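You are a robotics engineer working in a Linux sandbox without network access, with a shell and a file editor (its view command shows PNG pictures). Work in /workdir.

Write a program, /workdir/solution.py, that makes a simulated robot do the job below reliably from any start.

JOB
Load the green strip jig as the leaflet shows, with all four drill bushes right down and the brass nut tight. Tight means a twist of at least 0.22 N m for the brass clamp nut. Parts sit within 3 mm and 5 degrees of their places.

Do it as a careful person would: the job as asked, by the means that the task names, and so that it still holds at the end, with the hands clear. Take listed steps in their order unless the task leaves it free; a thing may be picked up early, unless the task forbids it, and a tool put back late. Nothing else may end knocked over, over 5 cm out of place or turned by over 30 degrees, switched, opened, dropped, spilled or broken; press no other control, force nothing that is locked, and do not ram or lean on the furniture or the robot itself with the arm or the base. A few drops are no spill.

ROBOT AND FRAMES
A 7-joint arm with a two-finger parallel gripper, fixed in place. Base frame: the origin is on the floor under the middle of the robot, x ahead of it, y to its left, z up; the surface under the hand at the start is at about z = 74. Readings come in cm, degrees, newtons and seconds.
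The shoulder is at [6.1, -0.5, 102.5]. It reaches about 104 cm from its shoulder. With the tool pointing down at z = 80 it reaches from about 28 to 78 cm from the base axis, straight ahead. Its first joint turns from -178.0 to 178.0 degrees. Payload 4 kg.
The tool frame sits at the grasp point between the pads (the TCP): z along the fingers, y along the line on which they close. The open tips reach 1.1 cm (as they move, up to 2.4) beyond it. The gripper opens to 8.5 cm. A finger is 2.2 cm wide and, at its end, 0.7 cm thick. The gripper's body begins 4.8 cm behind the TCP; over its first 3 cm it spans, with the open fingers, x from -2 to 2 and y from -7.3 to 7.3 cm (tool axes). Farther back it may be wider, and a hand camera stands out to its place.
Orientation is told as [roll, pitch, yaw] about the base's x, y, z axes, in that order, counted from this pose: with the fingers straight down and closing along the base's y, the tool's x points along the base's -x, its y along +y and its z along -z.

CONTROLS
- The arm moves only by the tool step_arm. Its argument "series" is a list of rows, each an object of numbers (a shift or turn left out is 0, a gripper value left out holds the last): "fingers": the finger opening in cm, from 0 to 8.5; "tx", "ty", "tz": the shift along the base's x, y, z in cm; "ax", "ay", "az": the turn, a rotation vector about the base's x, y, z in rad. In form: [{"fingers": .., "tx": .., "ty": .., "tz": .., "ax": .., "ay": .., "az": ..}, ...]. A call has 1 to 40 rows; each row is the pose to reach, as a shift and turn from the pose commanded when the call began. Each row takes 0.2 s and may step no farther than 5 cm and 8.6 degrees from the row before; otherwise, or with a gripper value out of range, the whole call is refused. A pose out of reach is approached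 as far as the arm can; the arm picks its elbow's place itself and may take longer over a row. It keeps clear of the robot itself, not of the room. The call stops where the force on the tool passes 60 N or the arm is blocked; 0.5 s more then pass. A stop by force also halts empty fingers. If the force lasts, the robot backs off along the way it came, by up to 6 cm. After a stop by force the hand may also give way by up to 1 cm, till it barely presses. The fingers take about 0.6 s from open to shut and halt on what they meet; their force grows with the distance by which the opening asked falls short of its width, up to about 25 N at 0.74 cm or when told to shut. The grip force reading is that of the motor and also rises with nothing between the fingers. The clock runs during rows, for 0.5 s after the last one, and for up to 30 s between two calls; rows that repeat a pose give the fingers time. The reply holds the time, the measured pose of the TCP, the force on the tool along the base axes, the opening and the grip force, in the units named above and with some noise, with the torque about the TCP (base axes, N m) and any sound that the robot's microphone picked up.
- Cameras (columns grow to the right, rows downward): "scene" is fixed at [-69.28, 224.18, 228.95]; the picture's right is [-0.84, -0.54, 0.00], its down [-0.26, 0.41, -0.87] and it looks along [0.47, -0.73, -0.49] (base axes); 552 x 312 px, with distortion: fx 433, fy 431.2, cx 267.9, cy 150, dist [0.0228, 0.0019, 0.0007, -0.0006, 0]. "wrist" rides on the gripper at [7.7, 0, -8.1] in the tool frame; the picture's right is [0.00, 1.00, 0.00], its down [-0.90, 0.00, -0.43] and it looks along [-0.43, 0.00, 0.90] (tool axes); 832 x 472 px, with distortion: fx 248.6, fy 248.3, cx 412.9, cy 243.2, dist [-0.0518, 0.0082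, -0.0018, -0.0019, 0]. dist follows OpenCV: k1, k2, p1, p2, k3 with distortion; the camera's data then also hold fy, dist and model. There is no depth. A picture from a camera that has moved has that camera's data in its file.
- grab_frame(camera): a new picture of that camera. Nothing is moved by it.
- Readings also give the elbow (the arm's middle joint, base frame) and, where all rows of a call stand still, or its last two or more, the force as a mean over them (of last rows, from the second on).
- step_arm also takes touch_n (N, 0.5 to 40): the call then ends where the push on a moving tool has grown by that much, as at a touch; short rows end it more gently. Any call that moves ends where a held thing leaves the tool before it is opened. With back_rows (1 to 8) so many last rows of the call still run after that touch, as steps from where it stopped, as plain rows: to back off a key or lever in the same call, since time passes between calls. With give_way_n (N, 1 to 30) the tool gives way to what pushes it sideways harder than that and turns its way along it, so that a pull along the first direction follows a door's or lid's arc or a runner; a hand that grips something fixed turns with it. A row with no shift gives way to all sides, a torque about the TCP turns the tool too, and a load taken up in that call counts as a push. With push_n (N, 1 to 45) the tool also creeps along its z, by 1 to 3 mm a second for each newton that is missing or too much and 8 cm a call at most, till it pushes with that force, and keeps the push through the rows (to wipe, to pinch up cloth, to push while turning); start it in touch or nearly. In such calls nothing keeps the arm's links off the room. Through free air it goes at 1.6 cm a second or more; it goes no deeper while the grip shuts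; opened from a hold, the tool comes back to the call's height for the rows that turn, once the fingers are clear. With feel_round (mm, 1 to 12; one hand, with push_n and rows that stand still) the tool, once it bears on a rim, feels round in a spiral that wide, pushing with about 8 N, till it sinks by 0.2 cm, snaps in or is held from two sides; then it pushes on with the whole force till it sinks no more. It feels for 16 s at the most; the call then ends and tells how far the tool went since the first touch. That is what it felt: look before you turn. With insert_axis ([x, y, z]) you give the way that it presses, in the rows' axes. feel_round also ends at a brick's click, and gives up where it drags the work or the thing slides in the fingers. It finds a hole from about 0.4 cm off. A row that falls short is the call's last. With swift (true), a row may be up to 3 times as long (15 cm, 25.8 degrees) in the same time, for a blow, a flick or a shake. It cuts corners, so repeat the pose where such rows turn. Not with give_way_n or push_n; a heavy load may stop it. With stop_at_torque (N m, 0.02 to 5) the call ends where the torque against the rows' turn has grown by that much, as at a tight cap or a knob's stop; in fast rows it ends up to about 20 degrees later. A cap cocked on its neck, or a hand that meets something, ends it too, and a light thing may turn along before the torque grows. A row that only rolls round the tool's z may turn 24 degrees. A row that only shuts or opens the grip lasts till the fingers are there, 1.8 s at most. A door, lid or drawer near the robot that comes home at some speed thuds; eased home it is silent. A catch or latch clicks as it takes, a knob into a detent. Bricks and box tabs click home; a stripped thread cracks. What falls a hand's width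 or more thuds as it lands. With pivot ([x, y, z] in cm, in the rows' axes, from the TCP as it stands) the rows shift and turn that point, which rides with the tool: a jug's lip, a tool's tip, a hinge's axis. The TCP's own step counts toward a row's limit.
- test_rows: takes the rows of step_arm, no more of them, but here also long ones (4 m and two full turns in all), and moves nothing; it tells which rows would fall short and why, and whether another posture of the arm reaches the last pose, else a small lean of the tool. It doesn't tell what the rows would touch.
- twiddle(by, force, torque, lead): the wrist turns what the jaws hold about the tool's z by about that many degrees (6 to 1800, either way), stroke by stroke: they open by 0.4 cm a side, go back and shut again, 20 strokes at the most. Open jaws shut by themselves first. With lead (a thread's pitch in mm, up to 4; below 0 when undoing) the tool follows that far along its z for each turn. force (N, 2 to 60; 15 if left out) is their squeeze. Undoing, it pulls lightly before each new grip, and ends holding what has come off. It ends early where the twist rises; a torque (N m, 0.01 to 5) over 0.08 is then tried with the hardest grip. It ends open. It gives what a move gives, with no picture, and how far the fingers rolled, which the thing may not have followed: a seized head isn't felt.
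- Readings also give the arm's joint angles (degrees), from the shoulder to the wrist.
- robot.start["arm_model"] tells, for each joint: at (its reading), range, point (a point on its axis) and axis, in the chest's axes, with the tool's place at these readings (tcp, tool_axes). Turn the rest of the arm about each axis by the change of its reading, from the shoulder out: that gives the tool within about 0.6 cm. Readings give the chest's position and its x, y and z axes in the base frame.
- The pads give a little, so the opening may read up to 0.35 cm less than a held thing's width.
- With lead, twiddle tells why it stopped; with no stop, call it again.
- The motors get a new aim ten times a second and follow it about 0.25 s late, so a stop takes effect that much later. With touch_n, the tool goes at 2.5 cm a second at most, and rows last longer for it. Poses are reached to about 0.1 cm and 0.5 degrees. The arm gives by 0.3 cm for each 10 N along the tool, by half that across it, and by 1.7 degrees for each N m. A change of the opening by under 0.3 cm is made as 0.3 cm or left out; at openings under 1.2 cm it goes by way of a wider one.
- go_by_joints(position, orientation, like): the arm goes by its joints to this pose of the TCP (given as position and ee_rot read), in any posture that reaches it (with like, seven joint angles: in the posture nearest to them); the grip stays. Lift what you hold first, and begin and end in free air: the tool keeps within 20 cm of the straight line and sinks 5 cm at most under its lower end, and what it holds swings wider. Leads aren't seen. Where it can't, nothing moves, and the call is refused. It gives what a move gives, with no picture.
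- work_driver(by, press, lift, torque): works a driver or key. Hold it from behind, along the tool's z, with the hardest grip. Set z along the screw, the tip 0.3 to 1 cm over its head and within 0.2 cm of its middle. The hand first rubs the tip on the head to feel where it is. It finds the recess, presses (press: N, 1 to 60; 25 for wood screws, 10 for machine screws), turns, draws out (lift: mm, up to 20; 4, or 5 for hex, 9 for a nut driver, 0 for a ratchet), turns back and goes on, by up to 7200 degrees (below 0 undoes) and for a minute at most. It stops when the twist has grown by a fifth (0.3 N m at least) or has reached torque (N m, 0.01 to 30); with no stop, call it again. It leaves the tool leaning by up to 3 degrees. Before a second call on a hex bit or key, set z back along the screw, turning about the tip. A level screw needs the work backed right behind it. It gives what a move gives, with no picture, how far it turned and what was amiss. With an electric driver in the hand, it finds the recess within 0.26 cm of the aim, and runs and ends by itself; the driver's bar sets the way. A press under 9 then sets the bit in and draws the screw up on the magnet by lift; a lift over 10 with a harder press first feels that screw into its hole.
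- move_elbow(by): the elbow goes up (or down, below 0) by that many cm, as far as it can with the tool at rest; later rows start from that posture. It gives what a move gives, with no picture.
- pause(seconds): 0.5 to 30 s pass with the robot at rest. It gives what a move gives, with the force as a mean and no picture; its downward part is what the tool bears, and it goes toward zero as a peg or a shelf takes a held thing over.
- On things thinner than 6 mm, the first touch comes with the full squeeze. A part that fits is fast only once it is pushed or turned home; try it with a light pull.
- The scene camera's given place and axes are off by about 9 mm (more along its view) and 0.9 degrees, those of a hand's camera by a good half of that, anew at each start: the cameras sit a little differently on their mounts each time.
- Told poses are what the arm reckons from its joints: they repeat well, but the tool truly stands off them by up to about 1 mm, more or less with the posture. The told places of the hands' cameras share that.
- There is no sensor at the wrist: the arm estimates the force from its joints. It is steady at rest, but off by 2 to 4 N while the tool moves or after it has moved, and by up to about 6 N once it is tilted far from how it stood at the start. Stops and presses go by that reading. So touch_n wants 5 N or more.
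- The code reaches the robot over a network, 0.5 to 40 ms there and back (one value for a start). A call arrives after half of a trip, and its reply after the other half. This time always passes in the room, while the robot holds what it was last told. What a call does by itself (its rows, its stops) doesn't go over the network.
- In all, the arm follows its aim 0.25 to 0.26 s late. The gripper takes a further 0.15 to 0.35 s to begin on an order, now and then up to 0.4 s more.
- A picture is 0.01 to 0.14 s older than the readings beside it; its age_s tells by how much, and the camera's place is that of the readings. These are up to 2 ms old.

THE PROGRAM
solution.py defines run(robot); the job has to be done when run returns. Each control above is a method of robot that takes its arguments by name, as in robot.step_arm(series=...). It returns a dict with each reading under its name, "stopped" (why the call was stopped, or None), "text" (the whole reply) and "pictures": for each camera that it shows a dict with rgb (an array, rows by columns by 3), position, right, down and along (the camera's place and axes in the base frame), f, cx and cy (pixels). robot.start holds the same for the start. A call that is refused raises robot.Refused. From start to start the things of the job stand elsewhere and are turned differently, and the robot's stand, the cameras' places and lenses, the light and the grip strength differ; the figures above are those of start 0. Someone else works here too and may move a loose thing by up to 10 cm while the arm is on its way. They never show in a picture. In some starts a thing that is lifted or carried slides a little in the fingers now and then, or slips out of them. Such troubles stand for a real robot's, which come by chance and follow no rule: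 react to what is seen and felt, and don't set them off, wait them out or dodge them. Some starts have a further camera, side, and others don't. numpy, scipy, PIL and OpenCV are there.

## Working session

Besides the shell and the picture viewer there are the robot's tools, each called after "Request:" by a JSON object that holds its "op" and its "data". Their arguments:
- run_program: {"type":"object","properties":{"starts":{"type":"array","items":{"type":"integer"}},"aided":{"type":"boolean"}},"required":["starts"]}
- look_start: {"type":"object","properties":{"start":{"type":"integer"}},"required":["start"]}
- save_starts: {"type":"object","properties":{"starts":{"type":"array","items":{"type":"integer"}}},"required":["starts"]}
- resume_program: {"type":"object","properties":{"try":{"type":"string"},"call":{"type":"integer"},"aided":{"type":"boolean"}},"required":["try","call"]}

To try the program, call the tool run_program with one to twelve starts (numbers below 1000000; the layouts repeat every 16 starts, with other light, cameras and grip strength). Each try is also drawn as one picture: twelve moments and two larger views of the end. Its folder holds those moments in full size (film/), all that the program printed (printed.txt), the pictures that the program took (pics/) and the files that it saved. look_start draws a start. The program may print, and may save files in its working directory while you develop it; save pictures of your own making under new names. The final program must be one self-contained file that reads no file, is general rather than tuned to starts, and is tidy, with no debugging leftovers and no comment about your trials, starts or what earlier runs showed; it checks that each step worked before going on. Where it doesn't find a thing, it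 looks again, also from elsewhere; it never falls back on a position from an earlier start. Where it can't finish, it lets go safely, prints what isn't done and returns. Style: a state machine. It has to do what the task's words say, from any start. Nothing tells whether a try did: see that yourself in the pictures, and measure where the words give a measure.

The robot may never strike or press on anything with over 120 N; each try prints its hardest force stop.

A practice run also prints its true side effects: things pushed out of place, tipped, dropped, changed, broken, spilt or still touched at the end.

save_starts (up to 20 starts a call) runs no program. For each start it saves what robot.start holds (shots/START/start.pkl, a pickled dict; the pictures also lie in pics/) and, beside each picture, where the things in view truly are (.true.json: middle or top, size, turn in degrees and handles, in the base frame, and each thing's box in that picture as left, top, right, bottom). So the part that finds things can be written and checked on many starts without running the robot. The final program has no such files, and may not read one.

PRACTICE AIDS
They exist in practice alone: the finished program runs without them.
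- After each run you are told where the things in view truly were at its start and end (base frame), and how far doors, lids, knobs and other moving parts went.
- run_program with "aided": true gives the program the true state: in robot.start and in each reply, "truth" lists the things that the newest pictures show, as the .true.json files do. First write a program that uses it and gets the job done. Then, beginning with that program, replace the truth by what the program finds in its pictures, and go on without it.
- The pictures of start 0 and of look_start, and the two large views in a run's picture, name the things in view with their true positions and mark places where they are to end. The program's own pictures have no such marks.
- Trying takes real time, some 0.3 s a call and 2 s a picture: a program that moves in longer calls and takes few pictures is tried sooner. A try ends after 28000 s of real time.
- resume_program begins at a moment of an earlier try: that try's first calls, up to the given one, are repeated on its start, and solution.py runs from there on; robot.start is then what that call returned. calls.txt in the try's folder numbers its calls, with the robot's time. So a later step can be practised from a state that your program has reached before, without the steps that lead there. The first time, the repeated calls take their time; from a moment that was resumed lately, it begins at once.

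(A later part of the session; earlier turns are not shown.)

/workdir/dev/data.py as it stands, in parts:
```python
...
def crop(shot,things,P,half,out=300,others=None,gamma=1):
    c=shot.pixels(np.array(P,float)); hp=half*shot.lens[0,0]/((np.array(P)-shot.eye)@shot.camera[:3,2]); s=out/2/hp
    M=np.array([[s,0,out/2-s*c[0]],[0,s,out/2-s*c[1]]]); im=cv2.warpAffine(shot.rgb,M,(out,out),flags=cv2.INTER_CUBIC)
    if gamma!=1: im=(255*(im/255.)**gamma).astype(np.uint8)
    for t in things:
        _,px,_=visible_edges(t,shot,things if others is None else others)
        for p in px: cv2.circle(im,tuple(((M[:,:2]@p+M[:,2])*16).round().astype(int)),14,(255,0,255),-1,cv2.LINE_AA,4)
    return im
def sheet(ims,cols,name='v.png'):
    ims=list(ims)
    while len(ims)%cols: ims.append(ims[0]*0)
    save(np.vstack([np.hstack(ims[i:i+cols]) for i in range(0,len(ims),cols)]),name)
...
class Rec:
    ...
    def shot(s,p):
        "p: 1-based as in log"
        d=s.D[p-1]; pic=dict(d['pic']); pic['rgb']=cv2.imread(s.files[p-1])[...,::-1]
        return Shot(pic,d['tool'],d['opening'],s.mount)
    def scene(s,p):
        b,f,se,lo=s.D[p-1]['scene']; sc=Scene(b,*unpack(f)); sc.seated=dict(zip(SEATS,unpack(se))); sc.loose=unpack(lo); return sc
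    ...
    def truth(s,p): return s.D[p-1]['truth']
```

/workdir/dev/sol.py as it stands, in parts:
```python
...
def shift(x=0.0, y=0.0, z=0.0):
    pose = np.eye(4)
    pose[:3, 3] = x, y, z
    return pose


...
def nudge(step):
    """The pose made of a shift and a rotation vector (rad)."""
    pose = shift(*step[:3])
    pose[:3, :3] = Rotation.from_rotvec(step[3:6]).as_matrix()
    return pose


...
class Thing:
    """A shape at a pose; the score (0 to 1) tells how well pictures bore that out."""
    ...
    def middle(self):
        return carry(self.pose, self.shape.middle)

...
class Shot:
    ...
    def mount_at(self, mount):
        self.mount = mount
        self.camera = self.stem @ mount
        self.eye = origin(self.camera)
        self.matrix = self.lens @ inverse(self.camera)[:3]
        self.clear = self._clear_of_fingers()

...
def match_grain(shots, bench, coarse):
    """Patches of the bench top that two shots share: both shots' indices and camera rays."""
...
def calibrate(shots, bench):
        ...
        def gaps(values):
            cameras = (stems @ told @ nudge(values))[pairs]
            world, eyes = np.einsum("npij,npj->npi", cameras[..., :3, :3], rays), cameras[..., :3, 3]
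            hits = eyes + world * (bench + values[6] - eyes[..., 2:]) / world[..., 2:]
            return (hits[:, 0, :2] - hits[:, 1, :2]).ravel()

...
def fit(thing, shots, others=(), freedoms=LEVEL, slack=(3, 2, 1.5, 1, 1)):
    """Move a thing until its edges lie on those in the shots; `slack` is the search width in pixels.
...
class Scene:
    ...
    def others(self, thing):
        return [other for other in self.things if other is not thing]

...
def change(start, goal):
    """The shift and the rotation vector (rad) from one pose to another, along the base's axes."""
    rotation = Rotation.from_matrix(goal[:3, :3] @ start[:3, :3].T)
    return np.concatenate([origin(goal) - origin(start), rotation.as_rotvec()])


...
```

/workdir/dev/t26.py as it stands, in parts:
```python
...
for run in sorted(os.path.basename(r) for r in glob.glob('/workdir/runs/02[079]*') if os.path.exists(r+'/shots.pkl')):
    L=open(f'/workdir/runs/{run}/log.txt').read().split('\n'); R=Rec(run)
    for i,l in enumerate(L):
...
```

```bash
cd /workdir/dev; cat src/40_finding.py; cat src/70_planning.py
```

```text
# ---------------------------------------------------------------- finding things by their edges

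LEVEL = np.eye(6)[[0, 1, 5]]    # the freedoms of a thing on a level surface: x, y and yaw
FOUND = 0.31                    # the score from which a thing counts as seen; bare wood gives about 0.1
PLAIN = 0.4                     # the score that it takes for a thing beyond those that the job wants
SURE = 0.5                      # the score from which no other reading of its edges is tried
STILL_THERE = 0.23              # the score that will do for a thing that is expected
GLIMPSED = 0.18                 # the score that will do for a part that the pads also feel
BARE = 0.09                     # the most relief that bare wood shows


def visible_edges(thing, shot, others=()):
    """A thing's edge points in view: places, pixels and their normals in the picture."""
    points, tangents = thing.shape.outline(carry(inverse(thing.pose), shot.eye))
    points, tangents = carry(thing.pose, points), tangents @ thing.pose[:3, :3].T
    keep = shot.shows(points)
    sight = (thing.middle - shot.eye) / np.linalg.norm(thing.middle - shot.eye)
    for other in others:
        aside = np.linalg.norm(np.cross(other.middle - shot.eye, sight))
        if keep.any() and aside < other.shape.radius + thing.shape.radius:
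            keep &= ~other.hides(points, shot.eye)
    points, tangents = points[keep], tangents[keep]
    pixels = shot.pixels(points)
    run = shot.pixels(points + 0.01 * tangents) - pixels
    return points, pixels, run[:, ::-1] * (1, -1) / (np.linalg.norm(run, axis=1, keepdims=True) + 1e-9)


def without_edges(shot, things):
    """A copy of a shot with the edges of known things rubbed out."""
    known = np.zeros(shot.size[::-1], np.uint8)
    for thing in things:
        _, pixels, normals = visible_edges(thing, shot, things)
        run = 2.5 * normals[:, ::-1] * (1, -1)
        cv2.polylines(known, np.stack([pixels - run, pixels + run], 1).round().astype(np.int32), False, 1, 2)
    rest = copy.copy(shot)
    rest.tensor = shot.tensor * (known == 0)[..., None]
    return rest


def nearest_edges(shot, pixels, normals, width):
    """For each point, the gap in pixels to the best edge of the picture nearby, and its merit (0 to 1)."""
    offsets = 0.5 * np.arange(-round(5 * width) - 1, round(5 * width) + 2)
    xx, xy, yy = np.moveaxis(sample(shot.tensor, pixels[:, None] + offsets[:, None] * normals[:, None]), -1, 0)
    nx, ny = normals[:, :1], normals[:, 1:]
    across = np.maximum(xx * nx * nx + 2 * xy * nx * ny + yy * ny * ny, 0)
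    match = np.maximum(2 * across - xx - yy, 0) / (xx + yy + EDGE_CONTRAST ** 2)
    left, middle, right = np.sqrt(across[:, :-2]), np.sqrt(across[:, 1:-1]), np.sqrt(across[:, 2:])
    merit = ((middle > left) & (middle >= right)) * (match * np.exp(-0.5 * (offsets / width) ** 2))[:, 1:-1]
    best = np.arange(len(pixels)), merit.argmax(1)
    bend = np.minimum(left[best] - 2 * middle[best] + right[best], -1e-9)
    return offsets[best[1] + 1] + 0.25 * np.clip((left[best] - right[best]) / bend, -1, 1), merit[best]


def edge_pull(shot, points, pixels, normals):
    """By how many pixels each edge moves across itself for a cm along x, y and z."""
    return np.stack([((shot.pixels(points + 0.01 * axis) - pixels) * normals).sum(1) * 100 for axis in np.eye(3)], 1)


def edge_score(thing, shots, others=()):
    """The mean merit of a thing's edges, near shots counting for more; low if only those of one direction are there."""
    seen, expected = np.zeros((2, 2)), 6 * np.eye(2)
    for shot in shots:
        points, pixels, normals = visible_edges(thing, shot, others)
        if len(points):
            weight = (25 / max(np.linalg.norm(thing.middle - shot.eye), 15)) ** 2
            across = edge_pull(shot, points, pixels, normals)[:, :2]
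            across /= np.linalg.norm(across, axis=1, keepdims=True) + 1e-9
            seen += weight * (across.T * nearest_edges(shot, pixels, normals, 0.8)[1]) @ across
            expected += weight * across.T @ across
    return min(seen.trace() / expected.trace(), 1.5 * np.linalg.eigvals(np.linalg.solve(expected, seen)).real.min())


def fit(thing, shots, others=(), freedoms=LEVEL, slack=(3, 2, 1.5, 1, 1)):
    """Move a thing until its edges lie on those in the shots; `slack` is the search width in pixels.

    Each freedom is a shift and a rotation vector about the thing's middle.
    """
    thing = Thing(thing.shape, thing.pose)
    shots = [shot for shot in shots if shot.shows(thing.surface).any()]
    for width in slack:
        centre, found = thing.middle, []
        for shot in shots:
            points, pixels, normals = visible_edges(thing, shot, others)
            if len(points):
                pull = edge_pull(shot, points, pixels, normals)
                slopes = np.hstack([pull, np.cross(points - centre, pull)]) @ freedoms.T
                found.append((slopes, *nearest_edges(shot, pixels, normals, width)))
        if not found:
            break
        slopes, gaps, merits = map(np.concatenate, zip(*found))
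        step = np.zeros(len(freedoms))
        for _ in range(4):
            weighted = slopes.T * merits / (1 + ((gaps - slopes @ step) / (0.6 * width)) ** 2)
            step = np.linalg.solve(weighted @ slopes + 20 * np.eye(len(step)), weighted @ gaps)
        thing.pose = shift(*centre) @ nudge(step @ freedoms) @ shift(*-centre) @ thing.pose
    thing.score = edge_score(thing, shots, others)
    return thing


def scan(things, axes, reach, shots, without=(), count=4):
    """Try each thing at all shifts up to `reach` along two axes, and return the likeliest."""
    steps = spread(-reach, reach, 0.15)
    shifts = np.stack(np.meshgrid(steps, steps), -1).reshape(-1, 2) @ np.asarray(axes, float)
    totals, counts = np.zeros((len(things), len(shifts))), np.full((len(things), 1), 12.0)
    for shot in shots:
        xx, xy, yy = cv2.split(shot.tensor)
        scale = shot.clear_of(without) / (xx + yy + EDGE_CONTRAST ** 2)
        directions = cv2.merge([(xx - yy) * scale, 2 * xy * scale])
        for i, thing in enumerate(things):
            points, _, normals = visible_edges(thing, shot)
            points, normals = points[::1 + len(points) // 100], normals[::1 + len(points) // 100]
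            if len(points):
                doubled = np.column_stack([normals[:, 0] ** 2 - normals[:, 1] ** 2, 2 * normals.prod(1)])
                seen = sample(directions, shot.pixels(points + shifts[:, None]))
                totals[i] += seen.reshape(len(shifts), -1) @ doubled.ravel()
                counts[i] += len(points)
    scores = totals / counts
    return [Thing(things[i].shape, shift(*shifts[scores[i].argmax()]) @ things[i].pose, scores[i].max())
            for i in np.argsort(-scores.max(1))[:count]]


def direction_map(shots, grid, z):
    """The edges on the level plane at height z, agreed between the shots, as exp(2i * angle)."""
    total = np.zeros(grid.size[::-1], np.complex64)
    weights = np.zeros(grid.size[::-1], np.float32)
    for shot in shots:
        flat, valid = shot.flatten(shot.tones, grid, z)
        height = np.float32(shot.eye[2] - z)
        squared = grid.away_from(shot.eye) ** 2 + height ** 2
        weight = valid * (height / squared) ** 2
        xx, xy, yy = edge_tensor(flat)
        faint = np.float32(EDGE_CONTRAST * grid.step * shot.lens[0, 0]) ** 2 / squared
        total += (xx - yy + np.complex64(2j) * xy) * (weight / (xx + yy + faint))
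        weights += weight
    return total / (weights + np.float32(2e-4))


def relief_map(shots, grid, z, without):
    """How much the shots disagree about the plane at height z; NaN where fewer than two show it."""
    sums, squares = np.zeros((2, *grid.size[::-1], 3), np.float32)
    weights, squared_weights = np.zeros((2, *grid.size[::-1], 1), np.float32)
    wide = (int(6 / grid.step),) * 2
    for shot in shots:
        flat, valid = shot.flatten(shot.tones, grid, z, without)
        height, away = np.float32(shot.eye[2] - z), grid.away_from(shot.eye)
        mask = (valid & (away < 1.6 * height)).astype(np.float32)[..., None]
        detail = (cv2.GaussianBlur(flat, (0, 0), 0.15 / grid.step)
                  - cv2.blur(flat * mask, wide) / (cv2.blur(mask, wide)[..., None] + np.float32(1e-6)))
        weight = mask * (height / (away ** 2 + height ** 2))[..., None]
        sums += weight * detail
        squares += weight * detail ** 2
        weights += weight
        squared_weights += weight ** 2
    spare = weights ** 2 - squared_weights
    relief = np.sqrt(np.maximum((squares * weights - sums ** 2) / (spare + 1e-12), 0).sum(-1))
    return np.where(spare[..., 0] > 0.1 * weights[..., 0] ** 2, relief, np.nan)


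def peaks(image, grid, apart):
    """The cells (column, row) that are the highest within `apart`, highest first."""
    rows, columns = np.nonzero(image == ndimage.maximum_filter(image, int(2 * apart / grid.step) | 1))
    order = np.argsort(-image[rows, columns])
    return np.column_stack([columns[order], rows[order]])


def lumps(shots, grid, z, known):
    """The points of the plane at height z where something stands that is not known."""
    raised = np.clip(np.nan_to_num(relief_map(shots, grid, z, known)) - BARE, 0, BARE) / BARE
    image = cv2.GaussianBlur(raised, (0, 0), 0.7 / grid.step) - cv2.GaussianBlur(raised, (0, 0), 3 / grid.step)
    return [grid.points((column, row), z) for column, row in peaks(image, grid, 1.5)[:12] if image[row, column] > 0.2]


def sweep(image, grid, places, stamp, yaws, count):
    """Slide and turn a stamp over a map.  Returns the best (score, pose), best first.

    The stamp's values stand at `places` (x + iy); complex values are directions and turn with it.
    """
    places = places / grid.step
    size = [fft.next_fast_len(n + int(np.abs(places).max()) + 2) for n in image.shape]
    spectrum = fft.fft2(image, size)
    best, best_yaw = np.full(image.shape, -1, np.float32), np.zeros(image.shape, np.float32)
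    for yaw in yaws:
        spin = np.exp(1j * np.radians(yaw))
        kernel, cells = np.zeros(size, np.complex64), (places * spin).round()
        np.add.at(kernel, (cells.imag.astype(int), cells.real.astype(int)),
                  stamp * spin ** 2 if np.iscomplexobj(stamp) else stamp)
        score = fft.ifft2(spectrum * fft.fft2(kernel).conj()).real[:grid.size[1], :grid.size[0]]
        best_yaw[score > best] = yaw
        np.maximum(best, score, out=best)
    return [(float(best[row, column]), shift(*grid.points((column, row), 0)) @ turn("z", best_yaw[row, column]))
            for column, row in peaks(best, grid, 0.8)[:count]]


@functools.cache
def resting(shape, tilt):
    """The pose of a shape on z = 0, its middle over the origin: a round one tilted toward x, a bar about x."""
    pose = turn("y" if shape.round else "x", tilt) @ shift(*-shape.middle)
    return shift(z=-carry(pose, shape.surface)[:, 2].min()) @ pose


def guesses_by_top(shape, shots, grid, floor, count, tilt=0):
    """Where the top edges in the shots suggest a shape that rests on the level `floor`."""
    rest = resting(shape, tilt)
    top = carry(rest, shape.solids[0].surface(5))[:, 2].max()
    points, tangents = shape.outline(carry(inverse(rest), 1000 * UP))
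    points, tangents = carry(rest, points), tangents @ rest[:3, :3].T
    keep = (np.abs(points[:, 2] - top) < 0.75) & (np.abs(tangents[:, 2]) < 0.5)
    stamp = -(tangents[keep] @ (1, 1j, 0)) ** 2 / keep.sum()
    yaws = [0] if shape.round else np.arange(0, 360 if shape is BLOCK else 180, 45 / shape.length)
    found = sweep(direction_map(shots, grid, floor + top), grid, points[keep] @ (1, 1j, 0), stamp, yaws, count)
    return [Thing(shape, shift(z=floor) @ pose @ rest, score) for score, pose in found if score > 0.3]


def resting_guesses(shapes, point, shots, without=()):
    """The likeliest ways in which round shapes rest on the level of a point, near that point."""
    near = [shot for shot in shots if shot.shows(point[None] + UP)[0]]
    near = sorted(near, key=lambda shot: np.linalg.norm(shot.eye - point))[:4]
    things = [Thing(shape, shift(*point) @ turn("z", yaw) @ resting(shape, tilt)) for shape in shapes
              for tilt in RESTS[shape] for yaw in (range(0, 360, 15) if tilt % 180 else [0])]
    return scan(things, np.eye(3)[:2], 1.8, near, without, 12)


def best_of(things):
    """The thing with the highest score, or None if none counts as seen."""
    return max((thing for thing in things if thing.score > FOUND), key=lambda thing: thing.score, default=None)


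def area_under(shots, margin, step):
    eyes = np.array([shot.eye for shot in shots])
    return Grid(eyes.min(0) - margin, eyes.max(0) + margin, step)


def find_jig(shots, bench):
    guesses = guesses_by_top(JIG, shots, area_under(shots, 30, 0.17), bench, 4)
    return best_of(fit(guess, shots, slack=(4, 3, 2, 1.5, 1)) for guess in guesses)


def find_leaflet(shots, bench, facing):
    """The leaflet, by the step from wood to paper along its lower edge; it stands toward `facing`."""
    grid = area_under(shots, 55, 0.5)
    maps = [shot.flatten(cv2.blur(shot.tones @ np.float32([1, -2, 0]), (3, 3)), grid, bench) for shot in shots]
    seen = sum(valid.astype(np.float32) for _, valid in maps)
    paleness = sum(flat * valid for flat, valid in maps) / np.maximum(seen, 1)
    wood = np.median(paleness[(seen > 0) & (grid.away_from(np.mean([shot.eye for shot in shots], 0)) < 20)])
    paleness = np.clip(paleness - wood, -0.3, 0.7) * (seen > 0)
    half = LEAFLET.width / 2
    paper = (spread(0, 3, 0.5)[:, None] + 1j * spread(-half, half, 0.5)).ravel()
    around = (spread(-3, 3, 0.5)[:, None] + 1j * spread(-half - 4, half + 4, 0.5)).ravel()
    around = around[(around.real < 0) | (np.abs(around.imag) > half + 1)]
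    stamp = np.concatenate([np.full(len(paper), 1 / len(paper)), np.full(len(around), -1 / len(around))])
    guesses = sweep(paleness, grid, np.concatenate([paper, around]), stamp, facing + np.arange(-80, 81, 2), 4)
    poses = [shift(z=bench) @ pose @ shift(y=aside) @ LEAFLET_STAND for _, pose in guesses for aside in (-2, 0, 2)]
    return best_of(fit(Thing(LEAFLET, pose), shots, slack=(9, 6, 4, 3, 2, 1.5)) for pose in poses)


def find_gripped(part, shot, others):
    """The part just gripped, as the shot shows it; None if it is not where it was thought to lie."""
    def in_place(thing):
        return np.linalg.norm(thing.middle - part.middle) < 0.7

    alongs = [0] if part.shape.round else np.arange(-10, 10.1, 0.5)
    seen = max((fit(Thing(part.shape, part.pose @ shift(along)), [shot], others) for along in alongs),
               key=lambda thing: thing.score + 0.05 * in_place(thing))
    return seen if seen.score > GLIMPSED and in_place(seen) else None


def find_held(held, shot):
    """The part between the pads, which may have slid since it was `held`, in the tool's frame.

    A round part can only sink; a bar can also shift along the pads and turn between them.
    """
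    x, y, z = shot.tool[:3, :3].T
    guesses = [Thing(held.shape, shift(z=drop) @ shot.tool @ held.pose) for drop in (0, -0.3, -0.6, -0.9, 0.3)]
    freedoms = np.eye(6)[[2]]
    if not held.shape.round:
        freedoms = np.array([[*x, 0, 0, 0], [*z, 0, 0, 0], [0, 0, 0, *y]])
        pads = shift(z=finger_tip(shot.opening) - 0.6)
        turned = [shot.tool @ pads @ turn("y", angle) @ inverse(pads) @ held.pose for angle in range(-30, 31, 3)]
        guesses += scan([Thing(held.shape, pose) for pose in turned], (x, z), 1.2, [shot])
    fits = [fit(guess, [shot], freedoms=freedoms) for guess in guesses]
    seen = max(fits, key=lambda thing: thing.score + 0.03 * (thing is fits[0]))
    return Thing(held.shape, inverse(shot.tool) @ seen.pose, seen.score)


# ---------------------------------------------------------------- choosing ways and grips

TRAVEL_FLOOR = 3.3    # no loose thing is higher than this
# For an upright part: the height of the point that the pads take, and how far the tips go below it.
GRIPS = {STRIP: (0.6, 0.4), PLATE: (0.7, 0.5), LARGE: (2.0, 0.45), SMALL: (2.0, 0.45),
         COLLAR: (0.7, 0.45), NUT: (1.2, 0.7)}


@dataclass
class Grip:
    """How to take a part: the tool's pose, the width held, and the part in the tool's frame."""

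    tool: np.ndarray
    width: float
    held: Thing
    cost: float
    opening: float = None        # the opening with which the hand comes
    target: np.ndarray = None    # the pose at which the part is then put
    seat: Seat = None            # the seat in the jig, if that is where
    misses: int = 0              # how often the part did not go in

    def tool_at(self, pose):
        return pose @ inverse(self.held.pose)


def plan_way(arm, scene, goal, held=None):
    """Poses, one a row, from the arm's pose to `goal`, round the robot and over all that stands in the way."""
    start, end = arm.polar(arm.pose), arm.polar(goal)
    start[3] = arm.wrist + wrap(start[3] - arm.wrist)
    span = np.abs(end - start) * (1, np.radians(start[0]), 0, 0.2, 0.3)
    marks = np.linspace(start, end, int(np.linalg.norm(span) / 1.5) + 2)
    for mark in marks[1:-1]:
        for _ in range(40):
            mark[0] += min(arm.spare_reach(arm.from_polar(mark)), 0)
            if scene.clearance(arm.from_polar(mark), arm.opening, scene.fixed, held, TRAVEL_FLOOR) > 0.8:
                break
            mark[2] += 0.7
    apart = np.abs(np.subtract.outer(*[np.arange(len(marks))] * 2))
    marks[:, 2] = (marks[:, 2] - np.maximum(apart - 1, 0)).max(1)
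    marks = np.vstack([start, marks, end])
    poses = [arm.from_polar(mark) for mark in marks]
    steps = np.array([change(a, b) for a, b in zip(poses, poses[1:])])
    rows = np.cumsum([0, *np.maximum(np.linalg.norm(steps[:, :3], axis=1) / (2.5 if held else 4.0),
                                     np.degrees(np.linalg.norm(steps[:, 3:], axis=1)) / 7) + 1e-6])
    shares = eased(int(rows[-1]) + 3)
    way = [arm.from_polar([np.interp(share * rows[-1], rows, column) for column in marks.T]) for share in shares]
    first, last = inverse(poses[0]) @ arm.pose, inverse(poses[-1]) @ goal
    return [pose @ nudge(change(np.eye(4), first) * (1 - share) + change(np.eye(4), last) * share)
            for pose, share in zip(way, shares)]


def plan_view(arm, scene, eye, target, swing=0.0):
    """A pose that shows `target` from `eye`, or from as near there as the arm can get."""
    outward = toward(arm.azimuth(eye))
    for back in range(0, 40, 2):
        place = eye + back * (0.3 * UP - outward)
        heading = arm.azimuth(place) + swing
        slant = np.degrees(np.arctan2((target - place) @ toward(heading), place[2] - target[2]))
        for pitch in slant + np.array([10, 20, 30, 0]):
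            tool = tool_pose((0, 0, 0), heading, pitch)
            tool = shift(*place - carry(tool, CAMERA_PLACE)) @ tool
            if arm.reaches(tool) and scene.clearance(tool, FULL_OPENING, scene.things, floor=TRAVEL_FLOOR) > 1:
                return tool
    return None


def sides_of(part):
    """The ways to have a part between the pads: its pose, the point taken, the closing direction, width and cost."""
    shape, point = part.shape, (0, 0, GRIPS[part.shape][0])
    if part.on_edge:
        return []
    if not shape.round:
        pose = part.rolled(-part.roll).pose    # the pads take out any roll
        return [(pose, (along, 0, point[2]), pose[:3, 1], shape.width, 0.4 * along ** 2)
                for pose in (pose, pose @ turn("z", 180)) for along in (0, -1.5, 1.5, -3, 3)]
    if not 3 < part.tilt < 177:
        poses = [part.pose @ turn("z", spin) for spin in range(0, 360, 15)]
        return [(pose, point, pose[:3, 1], shape.width, 0) for pose in poses]
    pose = shift(*origin(part.pose)) @ turn("z", bearing(part.axis)) @ turn("y", part.tilt)
    along = toward(bearing(part.axis))
    return ([(pose, point, s * pose[:3, 1], shape.width, 0) for s in BOTH]
            + [(pose, shape.middle, s * along, np.ptp(part.surface @ along), 6) for s in BOTH if 60 < part.tilt < 120])


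def grips_on(part):
    """All the grips on a part, not yet checked for reach or room."""
    lowest = part.surface[:, 2].min() + 0.2
    depths, asides = {GRIPS[part.shape][1]: 0}, (0,)
    if part.shape.round:
        depths, asides = {1.0: 0, 0.45: 2} if 30 < part.tilt < 150 else depths | {0.05: 5}, (0, -0.5, 0.5)
    for (pose, point, closing, width, cost), pitch in itertools.product(sides_of(part), range(-24, 65, 8)):
        heading, tip, point = bearing(closing) + 90, finger_tip(width), carry(pose, point)
        tool = tool_pose((0, 0, 0), heading, pitch)
        # A pitched pad has one low corner, and the part is taken near that one.
        contact = carry(tool, (-np.clip(0.015 * pitch, -0.5, 0.5), 0, tip - 0.6))
        corner = carry(tool, [(-PAD, 0, tip), (PAD, 0, tip)])[:, 2].min()
        for aside, depth in itertools.product(asides, depths):
            place = point - contact + aside * toward(heading)
            there = shift(*place[:2], max(point[2] - depth, lowest) - corner) @ tool
            yield Grip(there, width, Thing(part.shape, inverse(there) @ pose),
                       cost + abs(pitch) / 12 + 6 * abs(aside) + depths[depth])


def room_round(scene, tool, openings, part):
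    """The gap beside the hand at these openings; 0 if it would touch anything but the part."""
    others = scene.others(part)
    if min(scene.clearance(tool, opening, others) for opening in openings) < 0.1:
        return 0.0
    return min(scene.clearance(shift(z=0.7) @ tool, opening, others) for opening in openings)


def workable(arm, tool):
    """Whether the hand can come down to this pose, with its fingers closing level."""
    return abs(tool[2, 1]) < 0.1 and -43 < pitch_of(tool) < 67 and arm.reaches(tool) and arm.reaches(shift(z=5) @ tool)


def can_put(arm, scene, grip, pose, part=None):
    tool = grip.tool_at(pose)
    return workable(arm, tool) and room_round(scene, tool, (grip.width, grip.width + 0.9), part) > 0


def choose_grip(arm, scene, part, targets):
    """The best grip that takes a part and sets it at one of the targets, given as (pose, cost)."""
    @functools.cache
    def widest(index):
        """The gap beside the fingers, and by how much they can be wider than the part."""
        tool, width = grips[index].tool, grips[index].width
        if scene.clearance(tool, width + 1.8, [part]) < 0.1:
            return 0.0, 0.0
        return max((min(room_round(scene, tool, (width, width + extra), part), extra / 2), extra)
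                   for extra in (1.8, 1.2, 0.7))

    grips, pairs = [grip for grip in grips_on(part) if workable(arm, grip.tool)], []
    for index, grip in enumerate(grips):
        first = arm.swing(grip.tool)
        for target, cost in targets:
            there = grip.tool_at(target)
            if abs(there[2, 1]) < 0.1:
                turning = abs(first) + abs(arm.swing(there) - first)
                pairs.append((cost + grip.cost + abs(pitch_of(there)) / 24 + turning / 300, index, target))
    best = None
    for cost, index, target in sorted(pairs, key=lambda pair: pair[0]):
        if best and cost >= best.cost:
            break
        if workable(arm, grips[index].tool_at(target)):
            gap, extra = widest(index)
            cost += 4 * (0.9 - gap)
            if gap > 0.2 and (not best or cost < best.cost) and can_put(arm, scene, grips[index], target, part):
                best = replace(grips[index], cost=cost, opening=grips[index].width + extra, target=target)
    return best


def grip_to_seat(arm, scene, part, seat):
    places = [Thing(seat.shape, scene.place_of(seat) @ turn("z", spin)) for spin in (0, 180)]
    if seat.shape is COLLAR:
        places += [place.rolled(180) for place in places]
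    grip = choose_grip(arm, scene, part, [(place.pose, 0) for place in places])
    return grip and replace(grip, seat=seat)


def spare_places(arm, scene, part):
    """Poses near the jig, with their costs, at which to set a part down no less upright than it was.

    A lying part is set upright by the hand tilted far to one side, so that needs room and reach.
    """
    def merit(spot, swing):
        room = min(shape.radius + 8, *(other.distance(spot + UP) for other in others))
        if part.tilt > 30:
            tilted = tool_pose(spot + 3 * UP, arm.azimuth(spot) + swing, 66)
            room += 3 * scene.clearance(tilted, shape.width, others, floor=-2) + 20 * arm.reaches(tilted)
        return room - 0.03 * np.linalg.norm(spot - part.middle) - 0.1 * abs(arm.radius(spot) - 55)

    shape, others, jig = part.shape, scene.others(part), scene.jig.pose
    front = np.sign(carry(inverse(jig), arm.shoulder)[1])
    spots = [carry(jig, (x, front * y, 0)) for x in range(-32, 33, 4) for y in range(0, 19, 3)]
    spot, swing = max(itertools.product(spots, (-95, 95)), key=lambda choice: merit(*choice))
    places = []
    for tilt, yaw in itertools.product((0, 90, 180), swing + np.arange(-180, 180, 20)):
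        pose = shift(*spot) @ turn("z", arm.azimuth(spot) + yaw) @ resting(shape, tilt)
        if tilt == 0 or (shape is COLLAR and tilt == 180):
            places.append((pose, 0))
        elif shape.round and tilt < part.tilt + 45:
            places.append((pose, 16 + abs(yaw - swing) / 8 if tilt == 90 else 45))
    places = [(pose, cost) for pose, cost in places if min(Thing(shape, pose).gap_to(other) for other in others) > 1]
    # Where a pad would reach the bench first, the part may be let go just above it.
    return places + [(shift(z=0.4) @ pose, cost + 4) for pose, cost in places]


def grip_to_spare_place(arm, scene, part):
    return choose_grip(arm, scene, part, spare_places(arm, scene, part))


def presses_on(part):
    """The openings and poses at which the finger tips bear on a part from above, the best first."""
    along, all_round = part.pose[:3, 0], range(0, 360, 30)
    if part.shape.round:
        spots = [(0.0, part.middle, all_round)]
    else:
        spots = [(FULL_OPENING, part.middle, [bearing(along) + 90 * s for s in BOTH])]
        spots += [(0.0, part.middle + 4.75 * s * along, all_round) for s in BOTH]
    for opening, spot, headings in spots:
        top = part.surface[np.linalg.norm((part.surface - spot)[:, :2], axis=1) < opening / 2 + 1.5, 2].max()
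        for pitch, heading in itertools.product(range(0, 57, 8), headings):
            tool = tool_pose((0, 0, 0), heading, pitch)
            corner = carry(tool, (-PAD * np.sign(pitch), 0, finger_tip(opening)))
            yield opening, shift(*np.append(spot[:2], top) - corner) @ tool


def plan_drag(arm, scene, part):
    """How to draw a part, by pressing on it, to where it can be taken: the opening, the pose and the shift.

    A bar on edge is drawn sideways, which lays it flat.
    """
    def fits(opening, tool):
        return workable(arm, tool) and abs(arm.swing(tool)) < 120 and room_round(scene, tool, [opening], part) > 0.3

    def gap(pull):
        return min(Thing(part.shape, shift(*pull + 0.3 * UP) @ part.pose).gap_to(other) for other in others)

    def cost(pull):
        room = min(part.shape.width / 2 + 3.5, *(other.distance(part.middle + pull) for other in others))
        return 0.1 * np.linalg.norm(pull) + 0.2 * max(abs(arm.radius(part.middle + pull) - 57) - 11, 0) - room

    def frees(pull):
        return all(any(fits(grip.width + 1.8, shift(*share * pull) @ grip.tool) for grip in grips)
                   for share in (1, 0.7))

    others, presses = scene.others(part), [press for press in presses_on(part) if fits(*press)]
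    grips = sorted(grips_on(part), key=lambda grip: grip.cost)
    grips, least, pulls = grips[:len(grips) // 2:len(grips) // 60 + 1], min(gap(0 * UP), 0.5) - 0.15, []
    apart, lengths = (180, [3.5]) if part.on_edge else (22.5, np.arange(2, 21, 1.5))
    for direction in bearing(part.pose[:3, 0]) + np.arange(90, 450, apart):
        stages = (length * toward(direction) for length in lengths)
        pulls += itertools.takewhile(lambda pull: gap(pull) > least, stages)
    # Where no one pull frees the part, a long one takes it out of its corner for the next.
    longest = sorted(pulls, key=lambda pull: cost(pull) - 0.5 * np.linalg.norm(pull))
    for pull in itertools.chain(filter(frees, sorted(pulls, key=cost)), longest):
        shares = np.arange(1, 0, -2 / np.linalg.norm(pull))
        for opening, tool in presses:
            if all(fits(opening, shift(*share * pull) @ tool) for share in shares):
                return opening, tool, pull
    return None
```

```bash
cd /workdir/dev; sed -n '/^def true_things/,$p' data.py; nproc; free -g | head -2; ls /workdir/runs | grep -E '^03[0-3]' | tr '\n' ' '; ls ../runs/033_start71210/pics | head -40 | tr '\n' ' '; cat ../runs/033_start71210/pics/006_wrist.json
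```

```text
def true_things(run,S,b,T,refit=True):
    th=[]
    for x in T:
        if x['name'] in NAME and x['tilt']<5:
            sh=NAME[x['name']]; th.append(Thing(sh,shift(*x['centre'][:2],x['foot_top_z'][0]-74+b)@turn('z',x['yaw'])))
    th.append(Thing(JIG,pickle.load(open('/workdir/dev/jigs.pkl','rb'))[run]))
    if refit: th=[fit(t,S,[o for o in th if o is not t]) for t in th]
    return th
class FakeRobot:
    def __init__(s): s.start=pickle.load(open('/workdir/shots/0/start.pkl','rb'))
SH={s.name:s for s in (STRIP,PLATE,LARGE,SMALL,COLLAR,NUT,BLOCK)}
def scene_of(run):
    b,j,l,L=pickle.load(open('/workdir/dev/scenes.pkl','rb'))[run]; sc=Scene(b,Thing(JIG,j),Thing(LEAFLET,l)); sc.loose=[Thing(SH[n],p,0.5) for n,p in L]; return sc
SH.update({s.name:s for s in (JIG,LEAFLET)})
def unpack(L): return [Thing(SH[n],p,s) for n,p,s in L]
class Rec:
    def __init__(s,run):
        s.run=run; s.D=pickle.load(open(f'/workdir/runs/{run}/shots.pkl','rb')); s.mount=s.D[-1]['mount']; s.files=sorted(glob.glob(f'/workdir/runs/{run}/pics/*_wrist.png'),key=lambda f:int(os.path.basename(f).split('_')[0]))[-len(s.D):]
    def shot(s,p):
        "p: 1-based as in log"
        d=s.D[p-1]; pic=dict(d['pic']); pic['rgb']=cv2.imread(s.files[p-1])[...,::-1]
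        return Shot(pic,d['tool'],d['opening'],s.mount)
    def scene(s,p):
        b,f,se,lo=s.D[p-1]['scene']; sc=Scene(b,*unpack(f)); sc.seated=dict(zip(SEATS,unpack(se))); sc.loose=unpack(lo); return sc
    def held(s,p):
        h=unpack(s.D[p-1]['held'])[0]; return Thing(h.shape,s.D[p-1]['tool']@h.pose)
    def truth(s,p): return s.D[p-1]['truth']
2
               total        used        free      shared  buff/cache   available
Mem:               3           0           3           0           0           3
030_start4104 030_start5205 030_start5208 030_start5211 030_start5303 030_start5304 030_start5307 030_start5309 031_start71200 031_start71201 031_start71202 031_start71203 031_start71204 031_start71205 031_start71206 031_start71207 032_start71208 032_start71209 032_start71210 032_start71211 032_start71212 032_start71213 032_start71214 032_start71215 033_start71210 000_scene.json 000_scene.png 000_wrist.json 000_wrist.png 006_wrist.json 006_wrist.png 009_wrist.json 009_wrist.png 011_wrist.json 011_wrist.png 014_wrist.json 014_wrist.png 018_wrist.json 018_wrist.png 020_wrist.json 020_wrist.png 022_wrist.json 022_wrist.png 025_wrist.json 025_wrist.png 027_wrist.json 027_wrist.png 029_wrist.json 029_wrist.png 032_wrist.json 032_wrist.png 034_wrist.json 034_wrist.png 036_wrist.json 036_wrist.png 039_wrist.json 039_wrist.png 043_wrist.json 043_wrist.png 047_wrist.json 047_wrist.png 051_wrist.json 051_wrist.png 057_wrist.json 057_wrist.png {"position": [53.98, 11.35, 113.16], "right": [0.9688, 0.2477, 0.0066], "down": [0.2205, -0.8739, 0.4331], "along": [0.1131, -0.4181, -0.9013], "f": 248.6, "cx": 412.9, "cy": 243.2, "fy": 248.3, "dist": [-0.0518, 0.0082, -0.0018, -0.0019, 0], "model": "radial", "age_s": 0.082}
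```

```bash
cd /workdir/dev; cat > t27.py <<'E'
from data import *
import re
def study(run):
    R=Rec(run); L=open(f'/workdir/runs/{run}/log.txt').read()
    tops=[float(x) for x in re.findall(r' TOP (\S+) ',L)]
    sc=R.scene(17); R.mount=R.D[16]['mount']; S=[R.shot(p) for p in range(1,17)]
    told=R.D[0]['mount']; m0=R.mount; bench=sc.bench
    pairs,rays=match_grain(S,bench,False); stems=np.array([s.stem for s in S])
    def gaps(v,r=rays):
        if len(v)>7: r=rays*np.array([1+v[7],1+v[7],1])
        c=(stems@m0@nudge(v))[pairs]; w=np.einsum("npij,npj->npi",c[...,:3,:3],r); e=c[...,:3,3]
        h=e+w*(bench+v[6]-e[...,2:])/w[...,2:]; return (h[:,0,:2]-h[:,1,:2]).ravel()
    T={}
    for p in range(1,17):
        for t in R.truth(p) or []: T[(t['name'],round(t['centre'][0]),round(t['centre'][1]))]=t
    def report(name,v):
        for s in S: s.mount_at(m0@nudge(v))
        errs=[]
        for t in sc.loose:
            if t.tilt>3: continue
            u=fit(Thing(t.shape,shift(z=v[6])@t.pose),S[4:],sc.others(t))
            c=min((np.array(x['centre']) for x in T.values()),key=lambda c:np.linalg.norm(c[:2]-u.middle[:2]))
            if np.linalg.norm(c[:2]-u.middle[:2])<1: errs.append(u.middle[:2]-c[:2])
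        errs=np.array(errs)
        print(f'  {name:6} bench {bench+v[6]:.2f} res {np.median(np.abs(gaps(v))):.4f} mount',np.round(v[:3],2),np.round(np.degrees(v[3:6]),2),np.round(v[7:],4),'err mean',np.round(errs.mean(0),2),'rms',np.round(np.sqrt((errs**2).sum(1).mean()),2))
    print(run,len(pairs),'felt',round(bench+tops[0],2),'mount vs told',np.round(change(told,m0)[:3],2))
    report('free',least_squares(gaps,np.zeros(7),loss='cauchy',f_scale=.03).x)
    report('free+f',least_squares(gaps,np.zeros(8),loss='cauchy',f_scale=.03).x)
    for nm,d in (('felt',tops[0]),('74',74-bench)):
        v=least_squares(lambda v:gaps(np.append(v,d)),np.zeros(6),loss='cauchy',f_scale=.03).x; report(nm,np.append(v,d))
for run in sys.argv[1:]: study(run)
E
time python3 t27.py 033_start71210 020_start11 027_start10 027_start13 027_start8 030_start5303
```

```text
033_start71210 2183 felt 74.2 mount vs told [-0.26 -0.4  -0.28]
  free   bench 73.86 res 0.0615 mount [ 0.  0. -0.] [0.   0.   0.01] [] err mean [ 0.2  -0.17] rms 0.28
  free+f bench 73.87 res 0.0625 mount [0.01 0.   0.05] [ 0. -0.  0.] [0.002] err mean [ 0.2  -0.17] rms 0.28
  felt   bench 74.20 res 0.0680 mount [ 0.02  0.2  -0.28] [0.21 0.02 0.02] [] err mean [ 0.16 -0.18] rms 0.26
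  74     bench 74.00 res 0.0634 mount [ 0.02  0.11 -0.1 ] [ 0.08 -0.02  0.  ] [] err mean [ 0.16 -0.16] rms 0.25
020_start11 2218 felt 74.17 mount vs told [ 0.02 -0.14 -0.62]
  free   bench 73.98 res 0.0477 mount [ 0. -0.  0.] [-0.  0.  0.] [] err mean [ 0.18 -0.01] rms 0.19
  free+f bench 73.98 res 0.0474 mount [ 0.   -0.   -0.01] [-0.  0.  0.] [-0.0004] err mean [ 0.18 -0.01] rms 0.19
  felt   bench 74.17 res 0.0509 mount [ 0.02  0.12 -0.13] [ 0.12 -0.01 -0.01] [] err mean [ 0.16 -0.03] rms 0.17
  74     bench 74.00 res 0.0477 mount [ 0.    0.01 -0.01] [ 0.01 -0.    0.  ] [] err mean [ 0.17 -0.01] rms 0.19
027_start10 2196 felt 74.01 mount vs told [ 0.45 -0.11 -0.19]
  free   bench 73.92 res 0.0303 mount [-0.  0. -0.] [ 0.  0. -0.] [] err mean [0.11 0.08] rms 0.15
  free+f bench 73.92 res 0.0304 mount [-0.    0.   -0.02] [ 0.  0. -0.] [-0.0005] err mean [0.11 0.08] rms 0.15
  felt   bench 74.01 res 0.0324 mount [-0.    0.04 -0.07] [ 0.02  0.   -0.  ] [] err mean [0.1  0.08] rms 0.14
  74     bench 74.00 res 0.0321 mount [-0.    0.04 -0.07] [ 0.02  0.   -0.  ] [] err mean [0.11 0.08] rms 0.14
027_start13 2161 felt 73.99 mount vs told [ 0.42 -0.3   0.71]
  free   bench 74.07 res 0.0298 mount [ 0.  0. -0.] [ 0.   -0.01  0.  ] [] err mean [-0.09 -0.03] rms 0.13
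  free+f bench 74.07 res 0.0295 mount [-0.    0.01 -0.03] [0.01 0.   0.  ] [-0.001] err mean [-0.09 -0.02] rms 0.12
  felt   bench 73.99 res 0.0320 mount [ 0.   -0.06  0.06] [-0.04 -0.    0.  ] [] err mean [-0.07 -0.02] rms 0.11
  74     bench 74.00 res 0.0316 mount [ 0.   -0.05  0.05] [-0.04 -0.    0.  ] [] err mean [-0.08 -0.02] rms 0.11
027_start8 2681 felt 73.94 mount vs told [ 0.29  0.05 -1.33]
  free   bench 74.04 res 0.0288 mount [-0.    0.01 -0.  ] [0.01 0.   0.  ] [] err mean [-0.09  0.  ] rms 0.11
  free+f bench 74.04 res 0.0287 mount [-0.    0.01 -0.  ] [0.01 0.   0.  ] [0.0001] err mean [-0.09  0.  ] rms 0.11
  felt   bench 73.94 res 0.0291 mount [ 0.   -0.06  0.06] [-0.05 -0.01  0.  ] [] err mean [-0.06  0.  ] rms 0.08
  74     bench 74.00 res 0.0283 mount [ 0.   -0.02  0.02] [-0.01 -0.    0.  ] [] err mean [-0.08  0.  ] rms 0.1
030_start5303 2300 felt 74.03 mount vs told [-0.38 -0.42 -0.11]
  free   bench 73.96 res 0.0203 mount [ 0. -0.  0.] [ 0. -0. -0.] [] err mean [ 0.01 -0.  ] rms 0.06
  free+f bench 73.96 res 0.0200 mount [ 0.    0.   -0.02] [ 0.01 -0.   -0.  ] [-0.0008] err mean [ 0.01 -0.01] rms 0.06
  felt   bench 74.03 res 0.0215 mount [ 0.01  0.04 -0.05] [ 0.03 -0.01  0.  ] [] err mean [0.01 0.01] rms 0.06
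  74     bench 74.00 res 0.0207 mount [ 0.    0.02 -0.03] [ 0.02 -0.    0.  ] [] err mean [0.01 0.  ] rms 0.06
real	0m22.393s
user	0m26.099s
sys	0m0.755s
```

```bash
cd /workdir/dev; cat > t28.py <<'E'
from data import *
import re
seen=set(); rows=[]
for run in sorted((os.path.basename(r) for r in glob.glob('/workdir/runs/0[23]*') if os.path.exists(r+'/shots.pkl')),reverse=True):
    st=run.split('start')[1]
    L=open(f'/workdir/runs/{run}/log.txt').read(); tops=[float(x) for x in re.findall(r' TOP (\S+) ',L)]
    if st in seen or not tops or 'ORIENT 0 1' in L: continue
    seen.add(st); R=Rec(run); a=R.scene(5); b=R.scene(17)
    R.mount=R.D[4]['mount']; S=[R.shot(p) for p in range(1,5)]
    pairs,rays=match_grain(S,a.bench,False)
    c=np.array([s.camera for s in S])[pairs]; w=np.einsum("npij,npj->npi",c[...,:3,:3],rays); e=c[...,:3,3]
    h=e+w*(a.bench-e[...,2:])/w[...,2:]; res=np.median(np.abs(h[:,0,:2]-h[:,1,:2]))
    print(f'{run:16} felt-orient {b.bench+tops[0]-a.bench:5.2f} felt-survey {tops[0]:5.2f} felt {b.bench+tops[0]:.2f} jig dxy {np.linalg.norm((a.jig.middle-b.jig.middle)[:2]):.2f} score {a.jig.score:.2f} n {len(pairs)} res {res:.3f}')
R=Rec('033_start71210'); sc=R.scene(17); R.mount=R.D[16]['mount']
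sheet([crop(R.shot(p),[],sc.jig.middle,15,500) for p in (15,16)],2)
E
python3 t28.py
```

```text
033_start71210   felt-orient  1.17 felt-survey  0.34 felt 74.20 jig dxy 0.09 score 0.46 n 270 res 0.045
030_start5309    felt-orient  0.14 felt-survey -0.01 felt 74.06 jig dxy 0.05 score 0.44 n 144 res 0.020
030_start5307    felt-orient -0.05 felt-survey  0.00 felt 73.97 jig dxy 0.05 score 0.46 n 222 res 0.017
030_start5304    felt-orient -0.04 felt-survey -0.03 felt 73.99 jig dxy 0.06 score 0.48 n 226 res 0.021
030_start5303    felt-orient  0.10 felt-survey  0.07 felt 74.03 jig dxy 0.02 score 0.49 n 227 res 0.014
030_start5211    felt-orient  0.14 felt-survey  0.03 felt 74.01 jig dxy 0.12 score 0.49 n 163 res 0.019
030_start5208    felt-orient  0.15 felt-survey -0.04 felt 74.03 jig dxy 0.09 score 0.51 n 289 res 0.019
030_start5205    felt-orient  0.07 felt-survey -0.01 felt 73.97 jig dxy 0.04 score 0.56 n 222 res 0.023
030_start4104    felt-orient -0.07 felt-survey -0.05 felt 73.99 jig dxy 0.03 score 0.57 n 237 res 0.014
029_start4108    felt-orient -0.08 felt-survey -0.09 felt 74.01 jig dxy 0.08 score 0.52 n 241 res 0.016
029_start4106    felt-orient  0.17 felt-survey  0.04 felt 74.04 jig dxy 0.05 score 0.42 n 279 res 0.025
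027_start8       felt-orient -0.27 felt-survey -0.09 felt 73.94 jig dxy 0.11 score 0.56 n 272 res 0.030
027_start6       felt-orient  0.25 felt-survey  0.00 felt 74.02 jig dxy 0.08 score 0.50 n 229 res 0.022
027_start3       felt-orient -0.07 felt-survey  0.00 felt 74.01 jig dxy 0.06 score 0.59 n 243 res 0.024
027_start13      felt-orient -0.44 felt-survey -0.08 felt 73.99 jig dxy 0.27 score 0.53 n 128 res 0.022
027_start10      felt-orient  0.20 felt-survey  0.09 felt 74.01 jig dxy 0.03 score 0.46 n 243 res 0.021
027_start0       felt-orient -0.19 felt-survey -0.05 felt 73.99 jig dxy 0.11 score 0.52 n 237 res 0.019
026_start9       felt-orient  0.56 felt-survey  0.09 felt 74.06 jig dxy 0.15 score 0.43 n 298 res 0.023
026_start5       felt-orient  0.02 felt-survey -0.02 felt 74.03 jig dxy 0.10 score 0.49 n 232 res 0.015
026_start15      felt-orient  0.10 felt-survey  0.03 felt 74.00 jig dxy 0.00 score 0.47 n 267 res 0.024
026_start12      felt-orient -0.02 felt-survey  0.00 felt 74.08 jig dxy 0.02 score 0.53 n 249 res 0.018
025_start4       felt-orient  0.02 felt-survey -0.03 felt 74.04 jig dxy 0.02 score 0.55 n 222 res 0.015
025_start14      felt-orient  0.06 felt-survey  0.01 felt 73.97 jig dxy 0.04 score 0.57 n 242 res 0.017
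025_start11      felt-orient  0.79 felt-survey  0.18 felt 74.14 jig dxy 0.17 score 0.43 n 187 res 0.026
025_start1       felt-orient  0.08 felt-survey  0.01 felt 74.02 jig dxy 0.05 score 0.50 n 244 res 0.012
024_start7       felt-orient  0.06 felt-survey  0.07 felt 74.07 jig dxy 0.06 score 0.42 n 244 res 0.022
024_start2       felt-orient -0.27 felt-survey -0.03 felt 74.06 jig dxy 0.18 score 0.45 n 175 res 0.025
```

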